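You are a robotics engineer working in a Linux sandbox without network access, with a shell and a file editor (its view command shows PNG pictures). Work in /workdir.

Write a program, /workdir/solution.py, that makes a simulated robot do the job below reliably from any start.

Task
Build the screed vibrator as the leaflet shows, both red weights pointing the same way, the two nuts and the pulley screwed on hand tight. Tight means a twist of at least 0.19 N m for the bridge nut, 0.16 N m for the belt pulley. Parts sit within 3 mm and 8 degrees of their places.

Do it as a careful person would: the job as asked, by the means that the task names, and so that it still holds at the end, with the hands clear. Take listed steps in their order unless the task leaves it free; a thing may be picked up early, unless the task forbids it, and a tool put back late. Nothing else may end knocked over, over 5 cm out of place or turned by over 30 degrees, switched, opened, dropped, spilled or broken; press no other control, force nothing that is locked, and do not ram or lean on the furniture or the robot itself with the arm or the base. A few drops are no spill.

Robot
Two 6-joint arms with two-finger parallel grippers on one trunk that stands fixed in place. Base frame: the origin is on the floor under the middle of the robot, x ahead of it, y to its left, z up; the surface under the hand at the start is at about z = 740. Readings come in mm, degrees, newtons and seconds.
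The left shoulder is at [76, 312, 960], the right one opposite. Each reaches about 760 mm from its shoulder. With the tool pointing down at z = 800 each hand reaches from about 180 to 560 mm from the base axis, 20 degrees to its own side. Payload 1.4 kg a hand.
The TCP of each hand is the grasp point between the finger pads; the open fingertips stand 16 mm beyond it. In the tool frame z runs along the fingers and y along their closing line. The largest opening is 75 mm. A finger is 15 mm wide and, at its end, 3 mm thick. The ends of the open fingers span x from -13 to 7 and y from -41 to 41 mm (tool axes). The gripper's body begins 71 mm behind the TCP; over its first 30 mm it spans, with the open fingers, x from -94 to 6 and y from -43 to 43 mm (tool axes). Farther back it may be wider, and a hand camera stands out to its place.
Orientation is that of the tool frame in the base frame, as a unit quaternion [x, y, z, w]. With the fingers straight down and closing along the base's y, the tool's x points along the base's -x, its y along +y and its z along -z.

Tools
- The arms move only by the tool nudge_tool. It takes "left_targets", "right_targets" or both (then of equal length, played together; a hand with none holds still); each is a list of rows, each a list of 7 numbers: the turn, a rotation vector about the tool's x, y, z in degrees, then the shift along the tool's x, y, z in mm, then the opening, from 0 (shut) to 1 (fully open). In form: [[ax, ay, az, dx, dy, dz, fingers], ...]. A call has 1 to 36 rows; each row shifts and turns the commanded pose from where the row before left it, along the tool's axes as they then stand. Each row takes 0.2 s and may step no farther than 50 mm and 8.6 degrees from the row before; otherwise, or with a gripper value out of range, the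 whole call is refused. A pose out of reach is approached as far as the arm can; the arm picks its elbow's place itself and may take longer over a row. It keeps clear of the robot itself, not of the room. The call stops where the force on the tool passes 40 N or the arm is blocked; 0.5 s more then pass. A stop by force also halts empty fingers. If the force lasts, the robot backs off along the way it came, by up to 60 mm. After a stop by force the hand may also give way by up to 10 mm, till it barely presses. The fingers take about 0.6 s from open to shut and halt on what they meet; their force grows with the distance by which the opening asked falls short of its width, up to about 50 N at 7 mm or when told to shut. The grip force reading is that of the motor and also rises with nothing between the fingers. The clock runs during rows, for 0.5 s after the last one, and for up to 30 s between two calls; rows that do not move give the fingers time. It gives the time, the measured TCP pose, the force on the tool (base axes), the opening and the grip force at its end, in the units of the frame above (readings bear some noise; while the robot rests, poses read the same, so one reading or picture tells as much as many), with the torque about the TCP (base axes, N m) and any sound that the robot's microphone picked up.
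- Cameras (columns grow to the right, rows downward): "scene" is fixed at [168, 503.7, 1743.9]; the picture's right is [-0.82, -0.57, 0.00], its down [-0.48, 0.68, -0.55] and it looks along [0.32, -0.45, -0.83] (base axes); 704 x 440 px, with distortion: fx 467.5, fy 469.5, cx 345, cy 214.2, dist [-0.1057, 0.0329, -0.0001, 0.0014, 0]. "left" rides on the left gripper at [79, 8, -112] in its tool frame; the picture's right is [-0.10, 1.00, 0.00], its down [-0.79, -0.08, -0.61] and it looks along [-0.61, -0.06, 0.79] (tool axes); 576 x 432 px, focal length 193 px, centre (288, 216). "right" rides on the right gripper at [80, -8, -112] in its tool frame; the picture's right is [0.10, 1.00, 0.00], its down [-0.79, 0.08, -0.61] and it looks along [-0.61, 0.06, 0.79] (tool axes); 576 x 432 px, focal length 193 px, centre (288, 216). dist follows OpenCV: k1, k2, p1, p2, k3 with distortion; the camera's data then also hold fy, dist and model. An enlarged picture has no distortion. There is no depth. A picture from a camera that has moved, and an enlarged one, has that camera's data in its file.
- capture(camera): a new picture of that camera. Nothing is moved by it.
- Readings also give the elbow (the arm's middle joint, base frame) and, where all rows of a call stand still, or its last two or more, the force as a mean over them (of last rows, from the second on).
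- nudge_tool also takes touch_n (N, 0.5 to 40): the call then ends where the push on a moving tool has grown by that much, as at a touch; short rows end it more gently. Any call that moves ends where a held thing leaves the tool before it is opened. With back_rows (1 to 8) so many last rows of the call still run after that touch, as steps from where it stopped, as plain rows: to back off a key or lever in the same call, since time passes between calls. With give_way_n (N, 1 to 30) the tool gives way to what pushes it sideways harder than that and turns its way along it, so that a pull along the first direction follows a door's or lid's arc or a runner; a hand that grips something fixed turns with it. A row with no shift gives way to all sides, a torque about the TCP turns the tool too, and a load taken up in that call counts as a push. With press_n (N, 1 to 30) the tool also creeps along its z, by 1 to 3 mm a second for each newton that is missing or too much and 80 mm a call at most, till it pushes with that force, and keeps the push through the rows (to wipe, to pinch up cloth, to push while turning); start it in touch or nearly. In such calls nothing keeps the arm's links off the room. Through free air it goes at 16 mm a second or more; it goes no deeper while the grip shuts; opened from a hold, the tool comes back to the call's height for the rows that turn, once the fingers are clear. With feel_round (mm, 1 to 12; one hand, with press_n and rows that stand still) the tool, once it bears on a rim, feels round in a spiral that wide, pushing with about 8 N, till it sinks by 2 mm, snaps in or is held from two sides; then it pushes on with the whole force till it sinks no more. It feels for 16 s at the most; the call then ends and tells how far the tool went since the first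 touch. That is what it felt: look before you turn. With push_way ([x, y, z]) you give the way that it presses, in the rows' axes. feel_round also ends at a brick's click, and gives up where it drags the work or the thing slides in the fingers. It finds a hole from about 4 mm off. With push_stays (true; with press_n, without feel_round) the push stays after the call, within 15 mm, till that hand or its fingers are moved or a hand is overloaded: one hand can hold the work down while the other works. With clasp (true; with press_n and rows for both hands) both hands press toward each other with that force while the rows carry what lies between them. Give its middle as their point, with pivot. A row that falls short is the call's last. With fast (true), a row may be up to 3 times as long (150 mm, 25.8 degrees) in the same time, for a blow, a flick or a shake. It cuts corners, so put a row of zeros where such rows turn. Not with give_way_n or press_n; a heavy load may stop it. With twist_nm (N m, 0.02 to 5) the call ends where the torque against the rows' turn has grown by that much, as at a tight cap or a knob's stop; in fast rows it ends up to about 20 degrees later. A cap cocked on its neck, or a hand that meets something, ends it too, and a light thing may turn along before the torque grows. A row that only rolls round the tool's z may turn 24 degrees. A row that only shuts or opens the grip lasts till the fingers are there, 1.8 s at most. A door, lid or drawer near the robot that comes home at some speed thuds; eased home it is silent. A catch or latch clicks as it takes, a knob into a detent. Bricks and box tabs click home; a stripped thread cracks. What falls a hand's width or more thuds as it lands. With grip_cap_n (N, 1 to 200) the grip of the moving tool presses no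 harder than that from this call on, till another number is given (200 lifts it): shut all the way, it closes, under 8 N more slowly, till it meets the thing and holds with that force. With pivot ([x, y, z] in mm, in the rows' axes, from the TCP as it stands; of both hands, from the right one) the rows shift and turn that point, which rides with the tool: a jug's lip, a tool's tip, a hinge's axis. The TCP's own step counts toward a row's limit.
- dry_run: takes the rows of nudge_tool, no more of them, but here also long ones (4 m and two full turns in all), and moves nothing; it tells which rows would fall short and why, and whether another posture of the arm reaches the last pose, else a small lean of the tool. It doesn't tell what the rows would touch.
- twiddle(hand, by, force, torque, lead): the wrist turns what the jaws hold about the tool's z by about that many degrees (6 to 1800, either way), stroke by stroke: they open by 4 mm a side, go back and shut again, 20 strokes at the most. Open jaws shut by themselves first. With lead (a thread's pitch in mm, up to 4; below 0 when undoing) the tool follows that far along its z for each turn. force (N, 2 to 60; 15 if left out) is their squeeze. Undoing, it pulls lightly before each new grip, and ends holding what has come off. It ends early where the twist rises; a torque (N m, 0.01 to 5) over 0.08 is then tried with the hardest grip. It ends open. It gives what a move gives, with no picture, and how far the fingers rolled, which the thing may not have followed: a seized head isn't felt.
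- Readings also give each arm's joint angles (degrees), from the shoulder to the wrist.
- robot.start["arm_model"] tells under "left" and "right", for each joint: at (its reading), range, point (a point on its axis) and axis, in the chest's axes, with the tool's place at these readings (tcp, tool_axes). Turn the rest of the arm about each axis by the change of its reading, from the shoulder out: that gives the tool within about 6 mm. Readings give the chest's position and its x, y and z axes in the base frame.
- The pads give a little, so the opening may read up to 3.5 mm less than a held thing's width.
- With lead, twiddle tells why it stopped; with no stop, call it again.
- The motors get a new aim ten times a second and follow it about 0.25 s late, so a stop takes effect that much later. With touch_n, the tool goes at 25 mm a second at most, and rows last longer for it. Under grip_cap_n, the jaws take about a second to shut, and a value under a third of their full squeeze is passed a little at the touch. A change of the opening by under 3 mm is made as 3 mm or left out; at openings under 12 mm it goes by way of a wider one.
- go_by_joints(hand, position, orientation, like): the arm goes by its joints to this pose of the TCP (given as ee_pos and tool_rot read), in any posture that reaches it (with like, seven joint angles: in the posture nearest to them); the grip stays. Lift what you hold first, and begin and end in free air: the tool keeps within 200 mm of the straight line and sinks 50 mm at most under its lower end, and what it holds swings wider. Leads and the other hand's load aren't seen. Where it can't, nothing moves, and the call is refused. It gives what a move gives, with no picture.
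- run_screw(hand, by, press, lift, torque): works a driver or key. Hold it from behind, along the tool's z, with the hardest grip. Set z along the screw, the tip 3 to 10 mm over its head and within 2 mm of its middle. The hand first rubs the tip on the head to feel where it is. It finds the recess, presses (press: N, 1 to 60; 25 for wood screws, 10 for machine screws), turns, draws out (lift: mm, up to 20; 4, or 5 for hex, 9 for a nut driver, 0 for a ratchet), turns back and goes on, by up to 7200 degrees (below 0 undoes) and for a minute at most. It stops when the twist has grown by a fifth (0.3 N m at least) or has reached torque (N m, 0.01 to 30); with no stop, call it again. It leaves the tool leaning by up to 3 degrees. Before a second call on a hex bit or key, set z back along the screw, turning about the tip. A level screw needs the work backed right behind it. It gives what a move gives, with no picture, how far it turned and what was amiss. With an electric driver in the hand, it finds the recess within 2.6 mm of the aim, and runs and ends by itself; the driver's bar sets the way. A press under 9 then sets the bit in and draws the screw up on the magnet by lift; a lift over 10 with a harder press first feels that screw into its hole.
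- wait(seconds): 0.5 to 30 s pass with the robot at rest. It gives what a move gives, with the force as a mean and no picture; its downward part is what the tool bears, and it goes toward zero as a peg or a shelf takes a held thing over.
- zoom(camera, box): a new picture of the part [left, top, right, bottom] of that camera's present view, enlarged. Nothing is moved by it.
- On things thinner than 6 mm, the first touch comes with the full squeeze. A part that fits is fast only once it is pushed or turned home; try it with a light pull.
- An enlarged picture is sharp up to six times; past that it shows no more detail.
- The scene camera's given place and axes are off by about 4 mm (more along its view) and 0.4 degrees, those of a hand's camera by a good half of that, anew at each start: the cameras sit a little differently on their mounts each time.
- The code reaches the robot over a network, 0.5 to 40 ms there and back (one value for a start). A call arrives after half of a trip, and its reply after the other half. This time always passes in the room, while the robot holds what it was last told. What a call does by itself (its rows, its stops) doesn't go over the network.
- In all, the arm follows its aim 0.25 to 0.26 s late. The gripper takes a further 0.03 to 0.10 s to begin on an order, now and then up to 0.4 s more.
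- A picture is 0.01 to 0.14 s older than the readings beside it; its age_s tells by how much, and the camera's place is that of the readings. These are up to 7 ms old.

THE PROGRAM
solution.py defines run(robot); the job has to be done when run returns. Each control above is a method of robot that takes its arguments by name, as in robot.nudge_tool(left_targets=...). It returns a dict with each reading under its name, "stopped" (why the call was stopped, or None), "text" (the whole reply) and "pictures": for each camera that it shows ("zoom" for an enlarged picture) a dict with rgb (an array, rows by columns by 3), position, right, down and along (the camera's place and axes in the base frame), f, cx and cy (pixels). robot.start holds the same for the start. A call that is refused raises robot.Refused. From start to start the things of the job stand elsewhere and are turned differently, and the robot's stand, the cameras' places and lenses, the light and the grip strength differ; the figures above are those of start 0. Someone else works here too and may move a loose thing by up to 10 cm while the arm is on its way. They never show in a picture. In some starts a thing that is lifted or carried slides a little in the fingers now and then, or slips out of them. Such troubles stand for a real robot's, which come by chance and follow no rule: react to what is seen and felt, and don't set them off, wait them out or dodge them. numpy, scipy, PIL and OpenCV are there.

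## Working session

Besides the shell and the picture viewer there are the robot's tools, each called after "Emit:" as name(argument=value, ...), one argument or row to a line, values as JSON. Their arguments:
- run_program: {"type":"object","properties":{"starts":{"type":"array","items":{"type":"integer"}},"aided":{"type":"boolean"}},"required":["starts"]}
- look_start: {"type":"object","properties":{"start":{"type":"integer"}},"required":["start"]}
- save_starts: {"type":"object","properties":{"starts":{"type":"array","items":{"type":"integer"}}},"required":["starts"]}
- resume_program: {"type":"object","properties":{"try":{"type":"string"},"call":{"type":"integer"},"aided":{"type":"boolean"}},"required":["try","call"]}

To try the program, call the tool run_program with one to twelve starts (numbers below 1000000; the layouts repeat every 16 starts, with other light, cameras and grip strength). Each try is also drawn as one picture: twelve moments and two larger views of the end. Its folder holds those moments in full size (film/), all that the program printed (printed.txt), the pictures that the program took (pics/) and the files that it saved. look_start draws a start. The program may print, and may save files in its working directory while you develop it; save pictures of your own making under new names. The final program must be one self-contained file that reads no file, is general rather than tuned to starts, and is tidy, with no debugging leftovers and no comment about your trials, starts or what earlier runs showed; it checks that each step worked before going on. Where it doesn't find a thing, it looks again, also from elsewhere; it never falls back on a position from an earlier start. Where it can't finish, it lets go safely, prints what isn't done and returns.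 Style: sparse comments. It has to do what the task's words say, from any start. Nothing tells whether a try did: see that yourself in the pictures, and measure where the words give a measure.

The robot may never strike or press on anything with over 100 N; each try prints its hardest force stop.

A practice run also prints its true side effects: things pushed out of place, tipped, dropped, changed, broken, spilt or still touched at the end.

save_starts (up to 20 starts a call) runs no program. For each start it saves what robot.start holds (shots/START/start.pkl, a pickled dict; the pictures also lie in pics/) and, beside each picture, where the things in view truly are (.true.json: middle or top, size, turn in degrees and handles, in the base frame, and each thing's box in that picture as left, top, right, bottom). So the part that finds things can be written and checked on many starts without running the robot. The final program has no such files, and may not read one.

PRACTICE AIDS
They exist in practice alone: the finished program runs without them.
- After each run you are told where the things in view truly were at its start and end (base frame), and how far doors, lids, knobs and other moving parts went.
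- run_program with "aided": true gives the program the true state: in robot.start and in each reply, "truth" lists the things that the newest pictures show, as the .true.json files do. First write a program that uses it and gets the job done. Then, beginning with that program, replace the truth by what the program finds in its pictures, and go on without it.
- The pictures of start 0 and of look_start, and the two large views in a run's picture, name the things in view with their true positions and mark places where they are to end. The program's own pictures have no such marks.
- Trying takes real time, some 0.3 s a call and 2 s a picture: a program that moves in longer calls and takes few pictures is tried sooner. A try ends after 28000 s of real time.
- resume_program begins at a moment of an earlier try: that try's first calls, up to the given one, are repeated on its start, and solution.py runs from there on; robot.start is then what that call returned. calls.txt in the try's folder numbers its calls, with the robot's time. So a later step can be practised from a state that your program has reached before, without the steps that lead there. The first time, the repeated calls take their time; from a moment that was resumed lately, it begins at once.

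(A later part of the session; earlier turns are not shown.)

```bash
cd /workdir; cat src/g_plan.py src/c_vision.py
```

```text
# ---------------------------------------------------------------- choosing grips

BEST_RATE = 15.6
STEEPEST_FIT = 36
PRESS_JAWS = 28.0
RELEASE_GAP = 4.5
DRAG_TILTS, DRAG_ROLLS = (-10, 15, 30, 38, 44, 50, 58), (0, -55, 55, -85, 85, -108, 108)


def grip_on(kind, turn, tilt):
    """The tool's pose in the part's axes."""
    R = tool_axes(turn, tilt)
    p = (*kind.grip_at, 0) - R @ PAD
    return frame(R, (*p[:2], kind.tip - (TIP_CORNERS @ R[2]).min()))


def lowest_tip(R):
    heights = TIP_CORNERS @ R[2]
    return TIP_CORNERS[heights < heights.min() + 1].mean(0)


def touching(R, point):
    return frame(R, point - R @ lowest_tip(R))


def hover_over(kind):
    return max(45.0, kind.height - kind.tip + 16)


def screwing_jaws(kind):
    return min(kind.width + 22, FULL_OPENING)


def steps_to(height, start=0.0):
    return tuple(np.linspace(start, height, int((height - start) / 22) + 2))


@dataclass
class Plan:
    score: float
    hand: Hand
    grip: np.ndarray
    gap: float = 0.0         # beside each finger before the grip
    goal: np.ndarray = None
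    action: str = "move"     # move it on the bench, fit it, or drag it
    stroke: float = 0.0      # how far the hand can turn it there


def best_of(plans):
    return max(filter(None, plans), key=lambda plan: plan.score, default=None)


class Planner:
    """Rates hand poses for one part among the things as they lie now."""

    def __init__(self, bench, part, slack=0.0):
        self.bench, self.part, self.kind, self.slack = bench, part, part.kind, slack
        self.others, self.rated = bench.obstacles([part]), {}

    def rate(self, hand, T, opening, rises):
        """Higher is better; None if the hand cannot move along the upright line there."""
        key = hand.name, opening, rises, (T[:3] * (50, 50, 50, 1)).round().astype(int).tobytes()
        if key not in self.rated:
            self.rated[key] = None
            joints = [hand.joints_for(shift(z=rise) @ T) for rise in (rises[0], rises[-1])]
            margin = min(joint_margin(hand.side, q) for q in joints)
            if margin < -self.slack:
                return None
            cloud = apply(T, gripper_cloud(opening))
            room = cloud[ABOVE_TIPS, 2].min() - self.bench.level - 3
            for rise in rises:
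                room = min(room, self.others.clearance(cloud + rise * UP, 14))
                if room < 2.5 - self.slack:
                    return None
            failed = sum(who is hand and abs(q - joints[0]).max() < 14 for who, q in self.bench.failures)
            self.rated[key] = (min(room, 12) - 0.5 * max(0, 7 - room) + 0.3 * min(margin, 12)
                               - 0.02 * abs(joints[0][4:]).sum() - 5 * failed)
        return self.rated[key]

    def turns(self):
        return self.kind.grip_turns or range(0, 360, 10)

    def grips(self, steepest=90):
        own = Obstacles(self.kind.boxes, 0)
        for turn, tilt in product(self.turns(), self.kind.tilts):
            grip = grip_on(self.kind, turn, tilt)
            if tilt <= steepest and own.clearance(apply(grip, BODY_CLOUD)) > 4:
                yield grip, -0.08 * abs(tilt - 20) - 0.3 * max(0, tilt - 29)

    def picking(self, hand, grip, pose):
        """Score and gap beside each finger for taking the part from that pose, or None."""
        rises = (0, 14, max(hover_over(self.kind), self.bench.height_to_clear(pose)))
        for gap, cost in ((7.0, 0), (4.0, 3)):
            score = self.rate(hand, pose @ grip, min(self.kind.width + 2 * gap, FULL_OPENING), rises)
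            if score is not None:
                return score - cost, gap
        return None

    def placing(self, hand, grip, goals, rises):
        """Score and goal for the best of the goals, or None."""
        rated = [(self.rate(hand, goal @ grip, self.kind.width + 2 * RELEASE_GAP, rises), goal) for goal in goals]
        return max((r for r in rated if r[0] is not None), key=lambda r: r[0], default=None)

    def starts(self):
        return [Plan(found[0] + merit, hand, grip, gap=found[1]) for hand in self.bench.hands
                for grip, merit in self.grips() if (found := self.picking(hand, grip, self.part.pose))]

    def finishes(self, goals, rises, action="fit"):
        return [Plan(found[0] + merit, hand, grip, goal=found[1], action=action) for hand in self.bench.hands
                for grip, merit in self.grips(STEEPEST_FIT) if (found := self.placing(hand, grip, goals, rises))]

    def standing(self):
        """Finishes that stand the lying shaft up on the bench."""
        spots = [self.spots([side])[:1] for side in SIDE.values()]
        goals = [frame(rz(yaw), spot) @ inv(LAID_DOWN) for spot in sum(spots, []) for yaw in range(0, 360, 15)]
        return self.finishes(goals, steps_to(62), "move")

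    def screwing(self, seat, rises):
        """Finishes from which the hand can turn the part by a long stroke, clockwise."""
        kind, plans = self.kind, []
        for hand, tilt in product(self.bench.hands, (15, 22, 29, 36)):
            headings = bearing_of(seat - shoulder(hand.side)) + np.arange(120, -121, -5)
            scores = [self.rate(hand, shift(*seat) @ grip_on(kind, heading, tilt), screwing_jaws(kind), rises)
                      for heading in headings]
            windows = [(min(scores[i:i + n]) + stroke / 6 - 20, headings[i], stroke) for stroke in range(60, 121, kind.period or 30)
                       for n in [stroke // 5 + 1] for i in range(len(scores) - n + 1) if None not in scores[i:i + n]]
            if windows:
                score, heading, stroke = max(windows)
                plans += [Plan(score - 0.15 * abs(tilt - 22), hand, grip_on(kind, turn, tilt), 0, frame(rz(heading - turn), seat),
                               "fit", stroke) for turn in self.turns()]
        return [plan for plan in plans if plan.stroke == max(p.stroke for p in plans)]

    def from_pose(self, pose, finishes):
        """The best of these finishes that can begin at the pose."""
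        best = None
        for plan in sorted(finishes, key=lambda p: -p.score):
            if best and plan.score + BEST_RATE < best.score:
                break
            if found := self.picking(plan.hand, plan.grip, pose):
                best = best_of([best, replace(plan, score=plan.score + found[0], gap=found[1])])
        return best

    def to_pose(self, pose, starts):
        """The best of these starts that can end at the pose on the bench, or at one that looks the same."""
        best, goals = None, [pose @ spin(turn) for turn in range(0, 360, self.kind.period or 10)]
        for plan in sorted(starts, key=lambda p: -p.score):
            if best and plan.score + BEST_RATE < best.score + 1:
                break
            if found := self.placing(plan.hand, plan.grip, goals, (0, hover_over(self.kind))):
                best = best_of([best, replace(plan, score=plan.score + found[0], goal=found[1])])
        return best

    def spots(self, sides, shun=None):
        """Free places on the bench, those first that suit the arms on these sides."""
        grid = np.array(list(product(range(140, 640, 25), range(-700, 701, 25), [self.bench.level + 10])))
        room = self.others.gaps(grid).min(0) - self.kind.radius
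        reach = np.array([np.linalg.norm((grid - shoulder(side))[:, :2], axis=1) for side in sides])
        cost = abs(reach - 370).max(0) + 0.1 * np.linalg.norm(grid - self.part.middle(), axis=1) - 2 * np.minimum(room, 55)
        usable = (room > 18) & self.bench.supports(grid, self.kind.radius + 50)
        if shun is not None:
            usable &= np.linalg.norm(grid - shun, axis=1) > 150 + self.kind.radius
        return [grid[i] - 10 * UP for i in np.argsort(cost) if usable[i]]

    def poses_at(self, spot):
        return [frame(rz(yaw), spot) @ inv(shift(*self.kind.middle)) for yaw in range(0, self.kind.period or 1, 15)]

    def detour(self, starts, finishes):
        """The first leg of a way over the bench, which changes the hand or the part's heading."""
        best = None
        for n, spot in enumerate(self.spots({best_of(plans).hand.side for plans in (starts, finishes)})[:60:2]):
            for pose in self.poses_at(spot):
                second = self.from_pose(pose, finishes)
                first = second and self.to_pose(pose, starts)
                best = best_of([best, first and replace(first, score=first.score + second.score)])
            if best and n >= 3:
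                break
        return best

    def aside(self, starts, shun=None):
        """A way to any free place."""
        for spot in self.spots([best_of(starts).hand.side], shun)[:60:2]:
            if plan := best_of(self.to_pose(pose, starts) for pose in self.poses_at(spot)):
                return plan
        return None

    def clearing(self, shun):
        """Any way of getting the part away from a point."""
        starts = self.starts()
        return starts and self.aside(starts, shun) or self.kind.name != "shaft" and self.dragging()

    def pressing(self, point, height, force):
        """A hand pose, in place of the grip, with both fingertips on either side of the point."""
        plans = []
        for hand, heading, tilt in product(self.bench.hands, range(0, 360, 10), (13, 20, 27, 34)):
            T = touching(tool_axes(heading, tilt), point)
            score = self.rate(hand, T, PRESS_JAWS, steps_to(height))
            if score is not None:
                q = hand.joints_for(T)
                margin = joint_margin(hand.side, hand.leaning(q, lowest_tip(T[:3, :3]), -force * UP))
                plans.append(Plan(score - 0.2 * abs(tilt - 18) - 0.1 * abs(q[4]) + min(margin - 3, 0), hand, T))
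        return best_of(plans)

    def dragging(self):
        """A straight pull with the shut fingers on top of the part, to a place nearer by or with more room."""
        kind, pose, middle = self.kind, self.part.pose, self.part.middle()
        body, moves = apply(pose, kind.surface), []
        least = min(self.others.clearance(body) - 1, 8)
        for way in np.c_[arc(1, 0, 345, 24), np.zeros(24)]:
            for length in range(10, 141, 10):
                room = self.others.clearance(body + length * way, 45)
                if room < least or not self.bench.supports((middle + length * way)[None], kind.radius + 40)[0]:
                    break
                reach = min(norm((middle + length * way - shoulder(side))[:2]) for side in SIDE.values())
                if length >= 40:
                    moves.append((room - 0.4 * max(0, reach - 590) - 0.4 * max(0, 260 - reach) - 0.08 * length, length, way))
        for _, length, way in sorted(moves, key=lambda move: -move[0])[:80]:
            plans = []
            for rim, hand, turn, tilt, roll in product((-1, 1), self.bench.hands, (0, -15, 15), DRAG_TILTS, DRAG_ROLLS):
                contact = middle + kind.height / 2 * UP + rim * 0.38 * kind.width * way
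                T = touching(tool_axes(bearing_of(middle - shoulder(hand.side)) + turn, tilt, roll), contact)
                scores = (self.rate(hand, shift(*(length * share * way)) @ T, 0, (0, 35)) for share in (0, 1, 0.33, 0.67))
                if len(scores := list(takewhile(lambda score: score is not None, scores))) == 4:
                    plans.append(Plan(min(scores) - 0.1 * abs(tilt - 15) - 2 * rim, hand, inv(pose) @ T, 0,
                                      shift(*(length * way)) @ pose, "drag"))
            if plans:
                return best_of(plans)
        return None


# ---------------------------------------------------------------- edge fitting

@dataclass
class Fit:
    pose: np.ndarray     # in the camera's frame
    quality: float       # share of the expected edges that are there
    seen: float = 0.0    # share of the unobstructed edges that are in view


def hidden_by(shape, points, eye):
    return np.any([body.hides(points, eye) for body in shape], 0)


def disc(radius, cell, levels=(0,)):
    axis = np.arange(-int(radius / cell), int(radius / cell) + 1) * cell
    grid = np.stack(np.meshgrid(axis, axis, levels), -1).reshape(-1, 3)
    return grid[np.hypot(grid[:, 0], grid[:, 1]) <= radius + cell / 2]


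class View:
    """A picture; poses of things are in the camera's frame."""

    def __init__(self, picture):
        self.rgb, self.f = picture["rgb"], picture["f"]
        self.centre = np.array([picture["cx"], picture["cy"]]) - 0.5
        self.size = np.array(self.rgb.shape[1::-1])
        axes = np.array([picture["right"], picture["down"], picture["along"]], float).T
        self.told = frame(Rotation.from_matrix(axes).as_matrix(), picture["position"])
        self.image = cv2.GaussianBlur(np.sqrt(self.rgb.astype(np.float32) + 8) * 16, (0, 0), 0.8)
        self.blockers, self.joints, self.hand = [], None, None

    def pixels(self, X):
        return self.f * X[..., :2] / np.maximum(X[..., 2:], 1e-3) + self.centre

    def covers(self, X):
        uv = self.pixels(X)
        return (X[..., 2] > 20) & ((uv > 3) & (uv < self.size - 4)).all(-1)

    def shows(self, X, others=()):
        keep = self.covers(X)
        for shape, T in (*others, *self.blockers):
            keep[keep] = ~hidden_by(shape, apply(inv(T), X[keep]), inv(T)[:3, 3])
        return keep

    def sample(self, uv, image=None):
        uv = uv.astype(np.float32)
        return cv2.remap(self.image if image is None else image, uv[..., 0], uv[..., 1],
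                         cv2.INTER_LINEAR, borderMode=cv2.BORDER_REPLICATE)

    def silhouette(self, things, grow=0):
        mask = np.zeros(self.rgb.shape[:2], np.uint8)
        for shape, T in things:
            for X in (apply(T, body.surface) for body in shape):
                if X[:, 2].min() > 10:
                    cv2.fillConvexPoly(mask, cv2.convexHull(self.pixels(X).round().astype(np.int32)), 1)
        return cv2.dilate(mask, np.ones((2 * grow + 1,) * 2)) > 0

    def edges(self, shape, T, others=()):
        """Visible edge points and directions of a shape, and the share of them that nothing else hides."""
        eye = inv(T)[:3, 3]
        points, ways = (np.vstack(a) for a in zip(*(body.samples(eye) for body in shape)))
        sight = (eye - points) / np.linalg.norm(eye - points, axis=1)[:, None]
        own = ~hidden_by(shape, points, eye) & (abs((sight * ways).sum(1)) < 0.98)
        keep = self.shows(apply(T, points[own]), others)
        return points[own][keep], ways[own][keep], keep.sum() / max(1, own.sum())

    def match(self, uv, normals, sigma):
        """Offset along each normal to the likeliest edge, and its weight."""
        reach = int(2.5 * sigma + 2)
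        k = np.arange(-reach, reach + 0.1, 0.5)
        line, along = uv[:, None] + k[:, None] * normals[:, None], normals[:, None, ::-1] * (1, -1)
        profile = sum(self.sample(line + o * along) for o in (-1.5, 0, 1.5)) / 3
        slope = np.linalg.norm(profile[:, 2:] - profile[:, :-2], axis=2)
        a, b, c = slope[:, :-2], slope[:, 1:-1], slope[:, 2:]
        peak = (b >= a) & (b > c)
        at = np.where(peak, k[2:-2] + 0.25 * (a - c) / np.minimum(a - 2 * b + c, -1e-6), 0)
        weight = peak * b * b / (b * b + 100) * np.exp(-0.5 * (at / sigma) ** 2)
        best = np.arange(len(uv)), weight.argmax(1)
        return at[best], weight[best]

    def refine(self, shape, T, spread, sigmas=(5, 4, 3, 2, 1.5, 1, 1), others=(), prior=None):
        """Fits a pose to the edges; spread is its prior's sigmas (turns, shifts) in the shape's axes."""
        prior, stiffness = T if prior is None else prior, np.diag(1 / np.square(np.array(spread, float)))
        for sigma in sigmas:
            points, ways, seen = self.edges(shape, T, others)
            if len(points) < 12:
                return Fit(T, 0.0)
            X = apply(T, points)
            uv = self.pixels(X)
            normals = (self.pixels(X + 0.2 * ways @ T[:3, :3].T) - uv)[:, ::-1] * (1, -1)
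            normals /= np.linalg.norm(normals, axis=1)[:, None] + 1e-9
            offset, weight = self.match(uv, normals, sigma)
            pull = np.c_[normals, -(normals * X[:, :2]).sum(1) / X[:, 2]] * self.f / X[:, 2:] @ T[:3, :3]
            J, E, x = np.c_[np.radians(np.cross(points, pull)), pull], inv(T) @ prior, np.zeros(6)
            back = stiffness @ np.r_[rotvec(E), E[:3, 3]]
            for _ in range(4):
                w = weight / (1 + ((offset - J @ x) / (0.5 * sigma)) ** 2) / (1 + sigma) ** 2
                x = np.linalg.solve(J.T @ (J * w[:, None]) + stiffness, J.T @ (w * offset) + back)
            T = T @ frame(rot(x[:3]), x[3:])
        return Fit(T, float(np.mean(np.minimum(1, 2 * weight) * (abs(offset - J @ x) < 1))), seen)

    def directions(self, coarse):
        """Edge directions at a coarser scale, as complex numbers with the doubled angle."""
        small = cv2.resize(self.image, None, fx=1 / coarse, fy=1 / coarse, interpolation=cv2.INTER_AREA)
        gx, gy = (cv2.Sobel(small, cv2.CV_32F, *d, scale=0.125) for d in ((1, 0), (0, 1)))
        xx, yy, xy = (gx * gx).sum(2), (gy * gy).sum(2), (gx * gy).sum(2)
        doubled = cv2.GaussianBlur(np.dstack([yy - xx, -2 * xy]) / (xx + yy + 150)[..., None], (0, 0), 0.8)
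        return np.pad(doubled[..., 0] + 1j * doubled[..., 1], 1)

    def scan(self, shape, poses, moves, coarse, others=(), count=3):
        """Tries each of the poses at each of the shifts; gives the best ones."""
        directions, moves, found = self.directions(coarse), np.asarray(moves, np.float32), []
        for T in poses:
            points, ways, _ = self.edges(shape, T, others)
            if len(points) < 12:
                continue
            pick = np.linspace(0, len(points) - 1, min(len(points), 100)).astype(int)
            X = apply(T, points[pick]).astype(np.float32)
            along = (self.pixels(X + 0.2 * ways[pick] @ T[:3, :3].T) - self.pixels(X)) @ (1, 1j)
            scale = np.float32(self.f / coarse) / np.maximum(X[:, 2] + moves[:, 2:], 1)
            u, v = (np.clip((X[:, k] + moves[:, k:k + 1]) * scale + np.float32((self.centre[k] + 0.5) / coarse + 1),
                            0, directions.shape[1 - k] - 1).astype(np.int32) for k in (0, 1))
            score = (directions[v, u] @ np.exp(-2j * np.angle(along)).astype(np.complex64)).real / len(X)
            for _ in range(min(len(moves), count if len(poses) < 4 else 1)):
                best = score.argmax()
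                found.append((float(score[best]), shift(*moves[best]) @ T))
                score[np.linalg.norm(moves - moves[best], axis=1) < 4 * coarse * X[:, 2].mean() / self.f] = -1
        return [T for _, T in sorted(found, key=lambda hit: -hit[0])[:count]]

    def find(self, shape, poses, moves, cell, spread, others=(), count=3):
        """The best fit among the poses and shifts, which lie about a cell apart."""
        coarse = max(1.0, cell * self.f / apply(poses[0], np.vstack([body.surface for body in shape]))[:, 2].mean())
        sigmas = (*np.geomspace(np.clip(1.5 * coarse, 3, 9), 1, 7), 1)
        fits = [self.refine(shape, T, spread, sigmas, others) for T in self.scan(shape, poses, moves, coarse, others, count)]
        return max(fits, key=lambda fit: fit.quality, default=Fit(poses[0], 0.0))

    def locate(self, kind, guess, radius, spread, turns=(0,), lifts=(0,), cell=0.7, others=(), count=3):
        """Finds a thing that stands about like guess, within radius and at one of the turns and lifts."""
        middle = shift(*kind.middle)
        poses = [guess @ middle @ spin(turn) @ inv(middle) for turn in turns]
        return self.find(kind.shape, poses, disc(radius, cell, lifts) @ guess[:3, :3].T, cell, spread, others, count)
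```

```bash
cd /workdir; cat src/b_shapes.py; cat src/f_survey.py
```

```text
# ---------------------------------------------------------------- shapes

def arc(radius, start, stop, count):
    return radius * np.column_stack(cos_sin(np.linspace(start, stop, count)))


def hexagon(flats, turn=0):
    return arc(flats / np.sqrt(3), turn, turn + 300, 6)


def rounded(hx, hy, radius):
    corner = arc(radius, 0, 90, 5) + (hx - radius, hy - radius)
    return np.vstack([corner, corner[::-1] * (-1, 1), -corner, corner[::-1] * (1, -1)])


class Outline:
    """A circle (given by its radius) or a convex polygon around the origin."""

    def __init__(self, form):
        self.radius = float(form) if np.isscalar(form) else None
        self.xy = arc(form, 0, 352.5, 48) if self.radius else np.array(form, float)
        self.sides = np.roll(self.xy, -1, 0) - self.xy
        self.lengths = np.hypot(*self.sides.T)
        self.extent = np.hypot(*self.xy.T).max()
        dense = self.along(self.lengths.sum() / 400)[0]
        angles = np.arctan2(dense[:, 1], dense[:, 0])
        self.polar = np.sort(angles), np.hypot(*dense.T)[np.argsort(angles)]

    def along(self, step):
        ends = np.r_[0, np.cumsum(self.lengths)]
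        n = max(12, int(ends[-1] / step))
        if self.radius:
            unit = arc(1, 0, 360 - 360 / n, n)
            return self.radius * unit, unit[:, ::-1] * (-1, 1)
        t = (np.arange(n) + 0.5) / n * ends[-1]
        i = np.searchsorted(ends, t) - 1
        way = self.sides[i] / self.lengths[i, None]
        return self.xy[i] + way * (t - ends[i])[:, None], way

    def depth(self, x, y):
        return (self.radius or np.interp(np.arctan2(y, x), *self.polar)) - np.hypot(x, y)


class Solid:
    """Upright prism. Edges to fit: t(op), b(ottom), s(ides), and the bore's top (i) and bottom (j)."""

    def __init__(self, form, z0, z1, bore=None, at=(0, 0), edges="tbsij", step=1.5):
        self.outer, self.bore = Outline(form), None if bore is None else Outline(bore)
        self.z0, self.z1, self.at, self.edges, self.step = z0, z1, np.array(at, float), edges, step
        points, ways = [np.zeros((0, 3))], [np.zeros((0, 3))]
        for key, outline, z in (("t", self.outer, z1), ("b", self.outer, z0), ("i", self.bore, z1), ("j", self.bore, z0)):
            if key in edges and outline:
                p, d = outline.along(step)
                points.append(np.c_[p + self.at, np.full(len(p), z)])
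                ways.append(np.c_[d, np.zeros(len(p))])
        self.points, self.ways = np.vstack(points), np.vstack(ways)
        rim = self.outer.along(9)[0] + self.at
        self.surface = np.vstack([np.c_[rim, np.full(len(rim), z)] for z in np.linspace(z0, z1, int((z1 - z0) / 15) + 2)])

    def samples(self, eye):
        if "s" not in self.edges:
            return self.points, self.ways
        e, xy = eye[:2] - self.at, self.outer.xy
        if self.outer.radius:
            half = np.degrees(np.arccos(min(1, self.outer.radius / max(norm(e), 1e-6))))
            xy = arc(self.outer.radius, bearing_of(e) - half, bearing_of(e) + half, 2)
        elif len(xy) != 6:
            seen = np.arctan2((xy - e) @ (-e[1], e[0]), (e - xy) @ e)
            xy = xy[[seen.argmin(), seen.argmax()]]
        n = max(2, int((self.z1 - self.z0) / self.step))
        z = self.z0 + (np.arange(n) + 0.5) / n * (self.z1 - self.z0)
        sides = np.c_[np.repeat(xy + self.at, n, 0), np.tile(z, len(xy))]
        return np.vstack([self.points, sides]), np.vstack([self.ways, np.tile(UP, (len(sides), 1))])

    def hides(self, points, eye):
        ray = eye - points
        rise = np.where(abs(ray[:, 2]) < 1e-6, 1e-6, ray[:, 2])
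        ta, tb = (self.z0 + 0.15 - points[:, 2]) / rise, (self.z1 - 0.15 - points[:, 2]) / rise
        p, run = points[:, :2] - self.at, (ray[:, :2] ** 2).sum(1) + 1e-9
        middle = -(p * ray[:, :2]).sum(1) / run
        miss = ((p + middle[:, None] * ray[:, :2]) ** 2).sum(1)
        half = np.sqrt(np.maximum(0, self.outer.extent ** 2 - miss) / run)
        t0 = np.maximum(np.clip(np.minimum(ta, tb), 0, 1), middle - half)
        t1 = np.minimum(np.clip(np.maximum(ta, tb), 0, 1), middle + half)
        k, hidden = np.flatnonzero(t1 > t0), np.zeros(len(points), bool)
        if len(k):
            t = t0[k, None] + (t1 - t0)[k, None] * np.linspace(0, 1, 9)
            x, y = p[k, :1] + t * ray[k, :1], p[k, 1:] + t * ray[k, 1:2]
            inside = self.outer.depth(x, y) > 0.25
            if self.bore:
                inside &= self.bore.depth(x, y) < -0.25
            hidden[k] = inside.any(1)
        return hidden


class Moved:
    """A solid in another pose."""

    def __init__(self, body, pose):
        self.body, self.pose, self.surface = body, pose, apply(pose, body.surface)

    def samples(self, eye):
        points, ways = self.body.samples(apply(inv(self.pose), eye))
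        return apply(self.pose, points), ways @ self.pose[:3, :3].T

    def hides(self, points, eye):
        return self.body.hides(apply(inv(self.pose), points), apply(inv(self.pose), eye))


class Wire:
    """A polyline of edges that hides nothing."""

    def __init__(self, corners, step=1.2):
        corners = np.array(corners, float)
        sides = np.diff(corners, axis=0)
        lengths = np.linalg.norm(sides, axis=1)
        counts = np.maximum(4, lengths / step).astype(int)
        self.points = np.vstack([a + d * (np.arange(n)[:, None] + 0.5) / n for a, d, n in zip(corners, sides, counts)])
        self.ways = np.repeat(sides / lengths[:, None], counts, 0)

    def samples(self, eye):
        return self.points, self.ways

    def hides(self, points, eye):
        return np.zeros(len(points), bool)


class Hull:
    """A convex body that only hides."""

    def __init__(self, corners):
        self.surface = np.array(corners, float)
        self.planes = np.unique(ConvexHull(corners).equations.round(6), axis=0)

    def hides(self, points, eye):
        a = points @ self.planes[:, :3].T + self.planes[:, 3]
        b = self.planes[:, :3] @ eye + self.planes[:, 3]
        t = a / np.where(a == b, 1e-9, a - b)
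        enter = np.where((a > 0) & (b <= 0), t, 0).max(1)
        leave = np.where((a <= 0) & (b > 0), t, 1).min(1)
        return (enter < leave) & ~((a > 0) & (b > 0)).any(1)


def box(hx, hy, z0, z1, radius=0.0, at=(0, 0)):
    """An obstacle with rounded upright edges: pose, half sizes, radius."""
    return shift(*at, (z0 + z1) / 2), (hx, hy, (z1 - z0) / 2), radius


def drum(radius, z0, z1, at=(0, 0)):
    return box(radius, radius, z0, z1, radius, at)


@dataclass(eq=False)
class Kind:
    name: str
    shape: list
    boxes: list
    height: float
    period: int = 0          # turn that maps it onto itself; 0 if round
    width: float = 0.0       # between the fingers
    tip: float = 3.0         # height of the fingertips on it
    grip_at: tuple = (0, 0)
    grip_turns: tuple = ()   # headings of the hand, in its axes; any if empty
    tilts: tuple = (-16, -8, 8, 15, 22, 29, 36, 42, 48)
    middle: tuple = (0, 0)
    sure: float = 0.62       # quality of a fit that identifies it

    def __post_init__(self):
        self.surface = np.vstack([body.surface for body in self.shape])
        self.radius = np.hypot(*(self.surface[:, :2] - self.middle).T).max()


POST_Y, STUD_TOP, BRIDGE_LEVEL, SEAT_FLOOR = 72.0, 118.7, 89.8, 18.8
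SHAFT_LEVEL, SHAFT_TOP = 19.0, 121.0
POSTS = [(0, -POST_Y), (0, POST_Y)]


def base_shape():
    shape = [Solid(rounded(50, 100, 8.6), 0, 11.7, edges="tb", step=4),
             Solid(26.9, 11.7, 24.7, bore=20.35, edges="tbi", step=3),
             Solid(20.35, 11.7, SEAT_FLOOR, bore=10.9, edges="ti", step=3)]
    shape += [Solid(12.1, 11.7, 12.7, at=at, edges="t", step=3) for at in product((-35, 35), (-82, 82))]
    for at in POSTS:
        shape += [Solid(12.9, 17.7, BRIDGE_LEVEL, at=at, edges="ts", step=3),
                  Solid(15.9, 11.7, 12.7, at=at, edges="b", step=4),
                  Solid(7.9, BRIDGE_LEVEL, STUD_TOP - 1.5, at=at, edges="bs", step=2),
                  Solid(6.4, STUD_TOP - 1.5, STUD_TOP, at=at, edges="t", step=2)]
    return shape


def bridge_shape():
    corner = arc(12, 0, 90, 4) + (4, 4)
    arm = np.vstack([corner, [(-54, 16), (-54, -16)], corner[::-1] * (1, -1)])
    shape = [Solid(26.87, 0, 14, bore=12.85, edges="ti", step=2),
             *(Solid(arm * s, 0, 14, bore=8.47, at=(POST_Y * s, 0), edges="ti", step=2) for s in (-1, 1))]
    for body, other in permutations(shape, 2):
        outside = other.outer.depth(*(body.points[:, :2] - other.at).T) < 0
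        body.points, body.ways = body.points[outside], body.ways[outside]
    return shape


WEIGHT_OUTLINE = np.vstack([[(24, -11.8)], arc(18.07, 30, 150, 7), [(-24, -11.8)], arc(52, 242.5, 297.5, 9)])
SIXTHS = tuple(range(0, 360, 60))

BASE = Kind("base", base_shape(),
            [box(50, 100, 0, 13, 8), drum(27, 0, 24.7), *(drum(7, 0, 22, at) for at in product((-35, 35), (-82, 82))),
             *(drum(13, 0, BRIDGE_LEVEL, at) for at in POSTS), *(drum(8, 0, STUD_TOP, at) for at in POSTS)], 11.7, 180)
BEARING = Kind("bearing",
               [Solid(20, 0, 11.15, bore=8.7, edges="t", step=2), Solid(18.86, 11.15, 12, bore=9.3, edges="t", step=2),
                Solid(16.75, 11.9, 12, bore=12.03, edges="ti"), Solid(11.5, 11.15, 12, bore=9.28, edges="i")],
               [drum(20, 0, 12)], 12, width=40, tip=5)
SHAFT = Kind("shaft",
             [Solid(8.35, 0, 12, edges=""), Solid(15, 12, 17.2, edges="t"), Solid(14.3, 17.2, 17.9, edges=""),
              Solid(hexagon(19.1), 17.9, 69.1, edges="tbs"), Solid(8.35, 69.1, 89.8, edges="tbs"),
              Solid(5.9, 90.8, 100.5, edges="s"), Solid(4.42, 100.5, 102, edges="t")],
             [drum(15, 0, 18), drum(11, 0, 69), drum(8.5, 0, 102)], 102, 60, width=19.1, tip=52, grip_turns=SIXTHS,
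             tilts=(8, 15, 22, 29, 36, 44, 52, 60), sure=0.55)
LAID_DOWN = frame(ry(95), (0, 0, 11.5)) @ shift(z=-58)
LYING_SHAFT = Kind("shaft",
                   [Moved(body, LAID_DOWN) for body in
                    (Solid(8.35, 0.8, 12, edges="bs"), Solid(15, 12, 17.2, edges="tbs"), Solid(10.7, 17.9, 69.1, edges="s"),
                     Solid(8.35, 69.1, 89.8, edges="ts"), Solid(5.9, 90.8, 101, edges="ts"))],
                   [(LAID_DOWN @ T, half, radius) for T, half, radius in SHAFT.boxes], 30, 360,
                   width=20.5, grip_turns=(0, 180), tilts=(-32, -26, 8, 22, 36, 42), middle=(-7, 0), sure=0.58)
WEIGHT = Kind("weight", [Solid(WEIGHT_OUTLINE, 0, 18, bore=hexagon(19.67))],
              [box(24, 21, 0, 18, 4, (0, -31)), drum(18.1, 0, 18)], 18, 360,
              width=48, tip=4, grip_at=(0, -24), grip_turns=(90, 270), middle=(0, -17))
SPACER = Kind("spacer", [Solid(16, 0.56, 12.35, bore=11.6, edges="tb"), Solid(15.37, 12.35, 13, bore=12.15, edges="ti")],
              [drum(16, 0, 13)], 13, width=32)
BRIDGE = Kind("bridge", bridge_shape(), [box(88, 16, 0, 14, 12), drum(27, 0, 14)], 14, 180,
              width=53.8, grip_turns=tuple(a + b for a in (0, 180) for b in (0, -12, 12, -24, 24)))
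NUT = Kind("nut", [Solid(hexagon(24), 0, 13, bore=8.23, edges="ti", step=1)], [drum(13.5, 0, 13)], 13, 60,
           width=24, tip=4, grip_turns=SIXTHS, sure=0.76)
PULLEY = Kind("pulley",
              [Solid(28, 0.4, 4.4, edges="tbs"), Solid(18, 4.4, 15.4, edges=""), Solid(28, 15.4, 19.4, bore=22, edges="bs"),
               Solid(27.5, 19.4, 20, bore=22, edges="ti"), Solid(22, 16, 17, edges=""), Solid(11, 17, 20, bore=6.34, edges="ti")],
              [drum(28, 0, 20)], 20, width=56, tip=2)
BLOCK = Kind("block", [Solid(rounded(40, 40, 4.3), 0, 30, bore=9, edges="tbi", step=2.5)], [box(40, 40, 0, 30)], 30, 90)
PARTS_LIST = {"bearing": 2, "shaft": 1, "weight": 2, "spacer": 1, "bridge": 1, "nut": 2, "pulley": 1}


# ---------------------------------------------------------------- the gripper

FULL_OPENING = 75.0
FINGER_LEVELS = (15.0, -13.0, -37.0, -47.0, -63.0)
FINGER_BACK = (-7.5, -40.0, -68.0, -94.0, -94.0)
FINGER_THICKNESS = (3.0, 7.6, 17.5, 24.0, 34.0)
FINGER_FRONT = 6.2
PAD = np.array([-1.0, 0.0, 9.0])
TIP_CORNERS = np.array(list(product((5.9, -7.4), (-2.8, 2.8), [14.8])))


def finger_edges(opening):
    corners = np.array([(5.8, 17.2, -36), (5.8, 7.56, -12.7), (5.9, 2.7, 14.6), (5.9, 0, 14.6), (-7.4, 0, 14.6), (-38.1, 0, -29)])
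    return [Wire((corners + (0, opening / 2 + 0.1, 0)) * (1, s, 1)) for s in (-1, 1)]


def gripper_hulls(opening):
    sections = [np.array(list(product((back - 1, FINGER_FRONT + 0.5), (opening / 2, opening / 2 + thick + 1), [z + 0.3])))
                for z, back, thick in zip(FINGER_LEVELS, FINGER_BACK, FINGER_THICKNESS)]
    hulls = [Hull(np.vstack([sections[i], sections[j]]) * (1, s, 1)) for i, j in ((0, 1), (1, 4)) for s in (-1, 1)]
    return hulls + [Hull(list(product((-94, 10), (-46, 46), (-62, -104)))), Hull(list(product((-76, -10), (-32, 32), (-104, -240))))]


def shell(xs, ys, zs, step):
    axes = [np.linspace(a, b, int(abs(b - a) / step) + 2) for a, b in (xs, ys, zs)]
    grid = np.array(list(product(*axes)))
    return grid[((grid == grid.min(0)) | (grid == grid.max(0))).any(1)]


def finger_cloud():
    slices = []
    for z in (15, 11, 7, 2, -4, -11, -19, -28, -37, -47, -55):
        back, thick = (np.interp(-z, np.negative(FINGER_LEVELS), v) for v in (FINGER_BACK, FINGER_THICKNESS))
        slices.append(np.c_[np.unique(shell((back, FINGER_FRONT), (0, thick), (0, 0), 7 if z > 0 else 12)[:, :2], axis=0)])
        slices[-1] = np.c_[slices[-1], np.full(len(slices[-1]), z)]
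    return np.vstack(slices)


FINGER_CLOUD = finger_cloud()
BODY_CLOUD = np.vstack([shell((-94, 8), (-43, 43), (-64, -101), 13), shell((-76, -12), (-32, 32), (-110, -250), 33),
                        shell((0, 70), (-8, 8), (-118, -134), 17), shell((72, 100), (-22, 22), (-106, -138), 15)])
ABOVE_TIPS = np.r_[np.tile(FINGER_CLOUD[:, 2] < -10, 2), np.ones(len(BODY_CLOUD), bool)]


def gripper_cloud(opening):
    finger = FINGER_CLOUD + (0, opening / 2, 0)
    return np.vstack([finger, finger * (1, -1, 1), BODY_CLOUD])


class Obstacles:
    def __init__(self, boxes, floor):
        poses, halves, radii = zip(*boxes)
        self.into, self.floor = np.array([inv(T) for T in poses]), floor
        self.half, self.radius = np.array(halves, float)[:, None], np.array(radii, float)[:, None]

    def gaps(self, points, pick=slice(None)):
        into, radius = self.into[pick], self.radius[pick]
        d = abs(points @ into[:, :3, :3].transpose(0, 2, 1) + into[:, None, :3, 3]) - self.half[pick]
        x, y = d[..., 0] + radius, d[..., 1] + radius
        flat = np.hypot(np.maximum(x, 0), np.maximum(y, 0)) + np.minimum(np.maximum(x, y), 0) - radius
        return np.hypot(np.maximum(flat, 0), np.maximum(d[..., 2], 0)) + np.minimum(np.maximum(flat, d[..., 2]), 0)

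    def clearance(self, points, enough=40.0):
        middle = (points.min(0) + points.max(0)) / 2
        near = self.gaps(middle[None])[:, 0] < np.linalg.norm(points - middle, axis=1).max() + enough
        return float(self.gaps(points, near).min(initial=enough))


# ---------------------------------------------------------------- finding the parts

CELL = 6.0
FARTHEST = 770.0


def round_kernel(size):
    return cv2.getStructuringElement(cv2.MORPH_ELLIPSE, (size, size))


class Colours:
    """Where a picture shows the wood of the bench, and how much redder than that it is."""

    def __init__(self, rgb):
        c = np.log(cv2.GaussianBlur(rgb, (0, 0), 1.0).astype(np.float32) + 6)
        red, blue, light = c[..., 0] - c[..., 1], c[..., 2] - c[..., 1], c[..., 1]
        likely = (red > 0.07) & (red < 0.5) & (blue < -0.22) & (blue > -0.75) & (light > 3.9)
        enough = likely.mean() > 0.04
        self.red, blue, light = (v - (np.median(v[likely]) if enough else 9) for v in (red, blue, light))
        woody = (abs(self.red) < 0.075) & (abs(blue) < 0.2) & (light > -0.6) & (light < 0.45)
        woody = cv2.morphologyEx(woody.astype(np.uint8), cv2.MORPH_OPEN, np.ones((3, 3)))
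        _, labels, stats, _ = cv2.connectedComponentsWithStats(woody, connectivity=4)
        self.wood = (stats[:, cv2.CC_STAT_AREA] > 0.015 * woody.size)[labels] & (woody > 0)

    def suit(self, kind, mask):
        filled = mask & ~self.wood
        if filled.sum() < (0.2 if kind.name in ("shaft", "block") else 0.35) * max(mask.sum(), 20):
            return False
        return ((self.red[filled] > 0.3).mean() > 0.45) == (kind is WEIGHT)


class Survey:
    """Finds the loose things and the clutter as what is not bare wood."""

    def __init__(self, bench):
        self.bench = bench
        self.grid = np.stack(np.meshgrid(np.arange(-250, 1000, CELL), np.arange(-1200, 1200, CELL), 0), -1)[:, :, 0]
        self.reach = np.hypot(self.grid[..., 0] - 60, abs(self.grid[..., 1]) - 300)
        self.seen, self.bare = (np.zeros(self.reach.shape, bool) for _ in range(2))
        self.bulk = 41    # pixels; narrower things are split off the big patches

    def missing(self):
        there = [part.kind.name for part in self.bench.parts if part.state != "lost"]
        return [name for name, count in PARTS_LIST.items() if there.count(name) < count]

    def sweep(self, stations):
        bench = self.bench
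        for hand in bench.hands:
            for swing, reach, height, tilt in stations:
                joints = posture(hand.side, swing * hand.side, reach, height, tilt)
                if norm((shoulder(hand.side) + rz(joints[0]) @ (reach + 90, 0, 0) - bench.base.pose[:3, 3])[:2]) < 640:
                    self.visit(hand, joints)

    def everything(self):
        for turn, self.bulk in ((0, 41), (18, 81), (-12, 61), (8, 101)):
            stations = [(swing + turn, *rest) for i, swing in enumerate((-38, 0, 38, 76))
                        for rest in ((260, 255, -3), (430, 275, 16))[::-1 if i % 2 else 1]]
            self.sweep(stations)
            self.map_clutter()
            if not self.missing():
                return
        raise Trouble("not found: " + ", ".join(self.missing()))

    def search(self, hand):
        """Looks for the lost parts, first around where they were."""
        bench = self.bench
        for part in bench.parts:
            for turn, tilt, height, self.bulk in ((0, 10, 190, 61), (35, 10, 230, 101), (-35, 10, 230, 81), (0, 0, 280, 41)):
                if part.state != "lost" or part.kind.name not in self.missing():
                    break
                place = (*part.middle()[:2], bench.level)
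                for looker in sorted(bench.hands, key=lambda h: h is not hand):
                    joints = bench.viewpoint(looker, np.array(place), turn, tilt, 0, height)
                    if joints is not None and self.visit(looker, joints):
                        break
        if self.missing():
            self.everything()

    def visit(self, hand, joints):
        hand.fix, hand.jaws = np.eye(4), FULL_OPENING
        try:
            self.bench.travel(hand, joints, rest=3)
        except Trouble:
            return False
        self.look_around(hand)
        return True

    def look_around(self, hand):
        view, bench = hand.zoom(108, 0, 360), self.bench
        camera, colours = hand.camera(view), Colours(view.rgb)
        fingers = view.silhouette(view.blockers, 4)
        X = apply(inv(camera), self.grid + bench.level * UP)
        uv = view.pixels(X)
        seen = view.covers(X) & (view.sample(uv, fingers.astype(np.uint8)) == 0) & (X[..., 2] < 800)
        self.seen |= seen
        self.bare |= seen & (view.sample(uv, colours.wood.astype(np.uint8)) > 0)
        for part in bench.parts:
            mask = view.silhouette([(part.kind.shape, inv(camera) @ part.pose)]) & ~fingers
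            if part.state == "loose" and mask.sum() > 200 and colours.wood[mask].mean() > 0.9:
                part.state = "lost"
        tried = []
        while spots := [s for s in self.blobs(view, colours, fingers) if all(norm(s[0] - uv) > 8 for uv in tried)]:
            tried.append(spots[0][0])
            self.identify(hand, view, colours, *spots[0])
        keep_mask("around", view, colours, bench, tried)  #DBG

    def on_level(self, view, uv, height):
        camera = view.hand.camera(view)
        rays = np.c_[(np.atleast_2d(uv) - view.centre) / view.f, np.ones(np.size(uv) // 2)] @ camera[:3, :3].T
        return camera[:3, 3] + rays * (self.bench.level + height - camera[2, 3]) / np.minimum(rays[:, 2:], -0.01)

    def blobs(self, view, colours, fingers):
        """Middle (pixel) and radius (mm) of the patches that no known thing explains, biggest first."""
        odd = (~colours.wood | fingers) & ~view.silhouette(self.bench.screens(view), 6)
        _, labels, stats, _ = cv2.connectedComponentsWithStats(odd.astype(np.uint8))
        big = (odd & (stats[:, cv2.CC_STAT_AREA] > 20000)[labels]).astype(np.uint8)
        bulk = cv2.dilate(cv2.erode(big, round_kernel(self.bulk)), round_kernel(self.bulk + 12))
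        odd &= ~fingers & (bulk == 0)
        count, labels = cv2.connectedComponents(cv2.morphologyEx(odd.astype(np.uint8), cv2.MORPH_OPEN, np.ones((4, 4))))
        found, eye = [], view.hand.camera(view)[:3, 3]
        for label in range(1, count):
            uv = np.argwhere(labels == label)[:, ::-1].astype(float)
            ground = self.on_level(view, uv[::3], 10)[:, :2]
            middle = ground.mean(0)
            radius = np.linalg.norm(ground - middle, axis=1).max()
            inside = uv.min() > 2 and (view.size - uv.max(0)).min() > 3
            within = min(norm(middle - shoulder(side)[:2]) for side in (-1, 1)) < FARTHEST + radius
            steep = norm(middle - eye[:2]) < 1.4 * (eye[2] - self.bench.level)
            if len(uv) > 50 and 8 < radius < 150 and inside and within and steep:
                found.append((len(uv), uv.mean(0), radius))
        return [hit[1:] for hit in sorted(found, key=lambda hit: -hit[0])]

    def identify(self, hand, wide, colours, uv, radius):
        bench = self.bench
        view = hand.look(self.on_level(wide, uv, 10)[0], max(radius + 22, 70))
        into, others, best = inv(hand.camera(view)), bench.screens(view), (0.0, None, None)
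        for kind in (BEARING, SHAFT, LYING_SHAFT, WEIGHT, SPACER, BRIDGE, NUT, PULLEY, BLOCK):
            if radius < 0.25 * kind.radius:
                continue
            spot = self.on_level(wide, uv, kind.height * 0.6)[0] * (1, 1, 0) + bench.level * UP
            slack = min(radius, 50) + 0.3 * max(kind.radius, kind.height)
            turns = np.arange(0, kind.period or 1, min(10, 300 / kind.radius))
            fit = view.locate(kind, into @ shift(*spot) @ inv(shift(*kind.middle)), slack, (0.8, 0.8, 8, 12, 12, 4), turns,
                              (-4, 4), max(1.0, slack / 35), others)
            if fit.quality > best[0] and fit.seen > 0.5 and colours.suit(kind, wide.silhouette([(kind.shape, fit.pose)])):
                best = fit.quality, kind, fit.pose
            log("   try", kind.name, fit.quality, fit.seen)  #DBG
        quality, kind, pose = best
        log("blob", self.on_level(wide, uv, 10)[0], radius, kind and kind.name, quality)  #DBG
        if kind: keep("blob", view, kind.shape, pose, others)  #DBG
        if kind and quality > kind.sure:
            self.enter(Part(kind, bench.grounded(upright(inv(into) @ pose)), quality=quality))

    def enter(self, new):
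        """Takes a sighting for the part that it most likely is, else for a new one."""
        def away(part):
            return norm((part.middle() - new.middle())[:2])

        for part in self.bench.parts:
            if part.state == "loose" and part.kind.name != new.kind.name and away(part) < 24:
                if part.quality > new.quality:
                    return
                part.state = "lost"
        mates = [part for part in self.bench.parts if part.kind.name == new.kind.name]
        loose = [part for part in mates if part.state == "loose"]
        choice = [part for part in loose if away(part) < 35] or [part for part in mates if part.state == "lost"]
        if not choice and len(mates) < PARTS_LIST.get(new.kind.name, 1):
            self.bench.parts.append(new)
        elif choice := choice or [part for part in loose if part.quality < new.quality - 0.15]:
            part = min(choice, key=away)
            part.kind, part.pose, part.state, part.quality = new.kind, new.pose, "loose", new.quality

    def map_clutter(self):
        """What hides the bench from every side counts as a tall obstacle."""
        bench = self.bench
        _, labels, stats, _ = cv2.connectedComponentsWithStats(self.bare.astype(np.uint8))
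        top = labels == 1 + stats[1:, cv2.CC_STAT_AREA].argmax()
        bench.ground, bench.clutter = ConvexHull(self.grid[top][:, :2]).equations, []
        hidden = self.seen & ~self.bare & (self.reach < FARTHEST + 100) & (self.reach > 300)
        hidden[hidden] = bench.supports(self.grid[hidden], 0)
        hidden[hidden] = bench.obstacles().gaps(self.grid[hidden] + (bench.level + 5) * UP).min(0) > 12
        count, labels, stats, _ = cv2.connectedComponentsWithStats(cv2.erode(hidden.astype(np.uint8), np.ones((3, 3))))
        for label in range(1, count):
            if stats[label, cv2.CC_STAT_AREA] * CELL ** 2 > 2500:
                cells = self.grid[labels == label][:, :2]
                rows = cells[:, 1] // (3 * CELL)
                for strip in (cells[rows == row] for row in np.unique(rows)):
                    half = np.ptp(strip, axis=0) / 2 + 1.5 * CELL
                    bench.clutter.append(box(*half, bench.level, bench.level + 240, CELL, (strip.min(0) + strip.max(0)) / 2))
        log("clutter", len(bench.clutter))  #DBG
```

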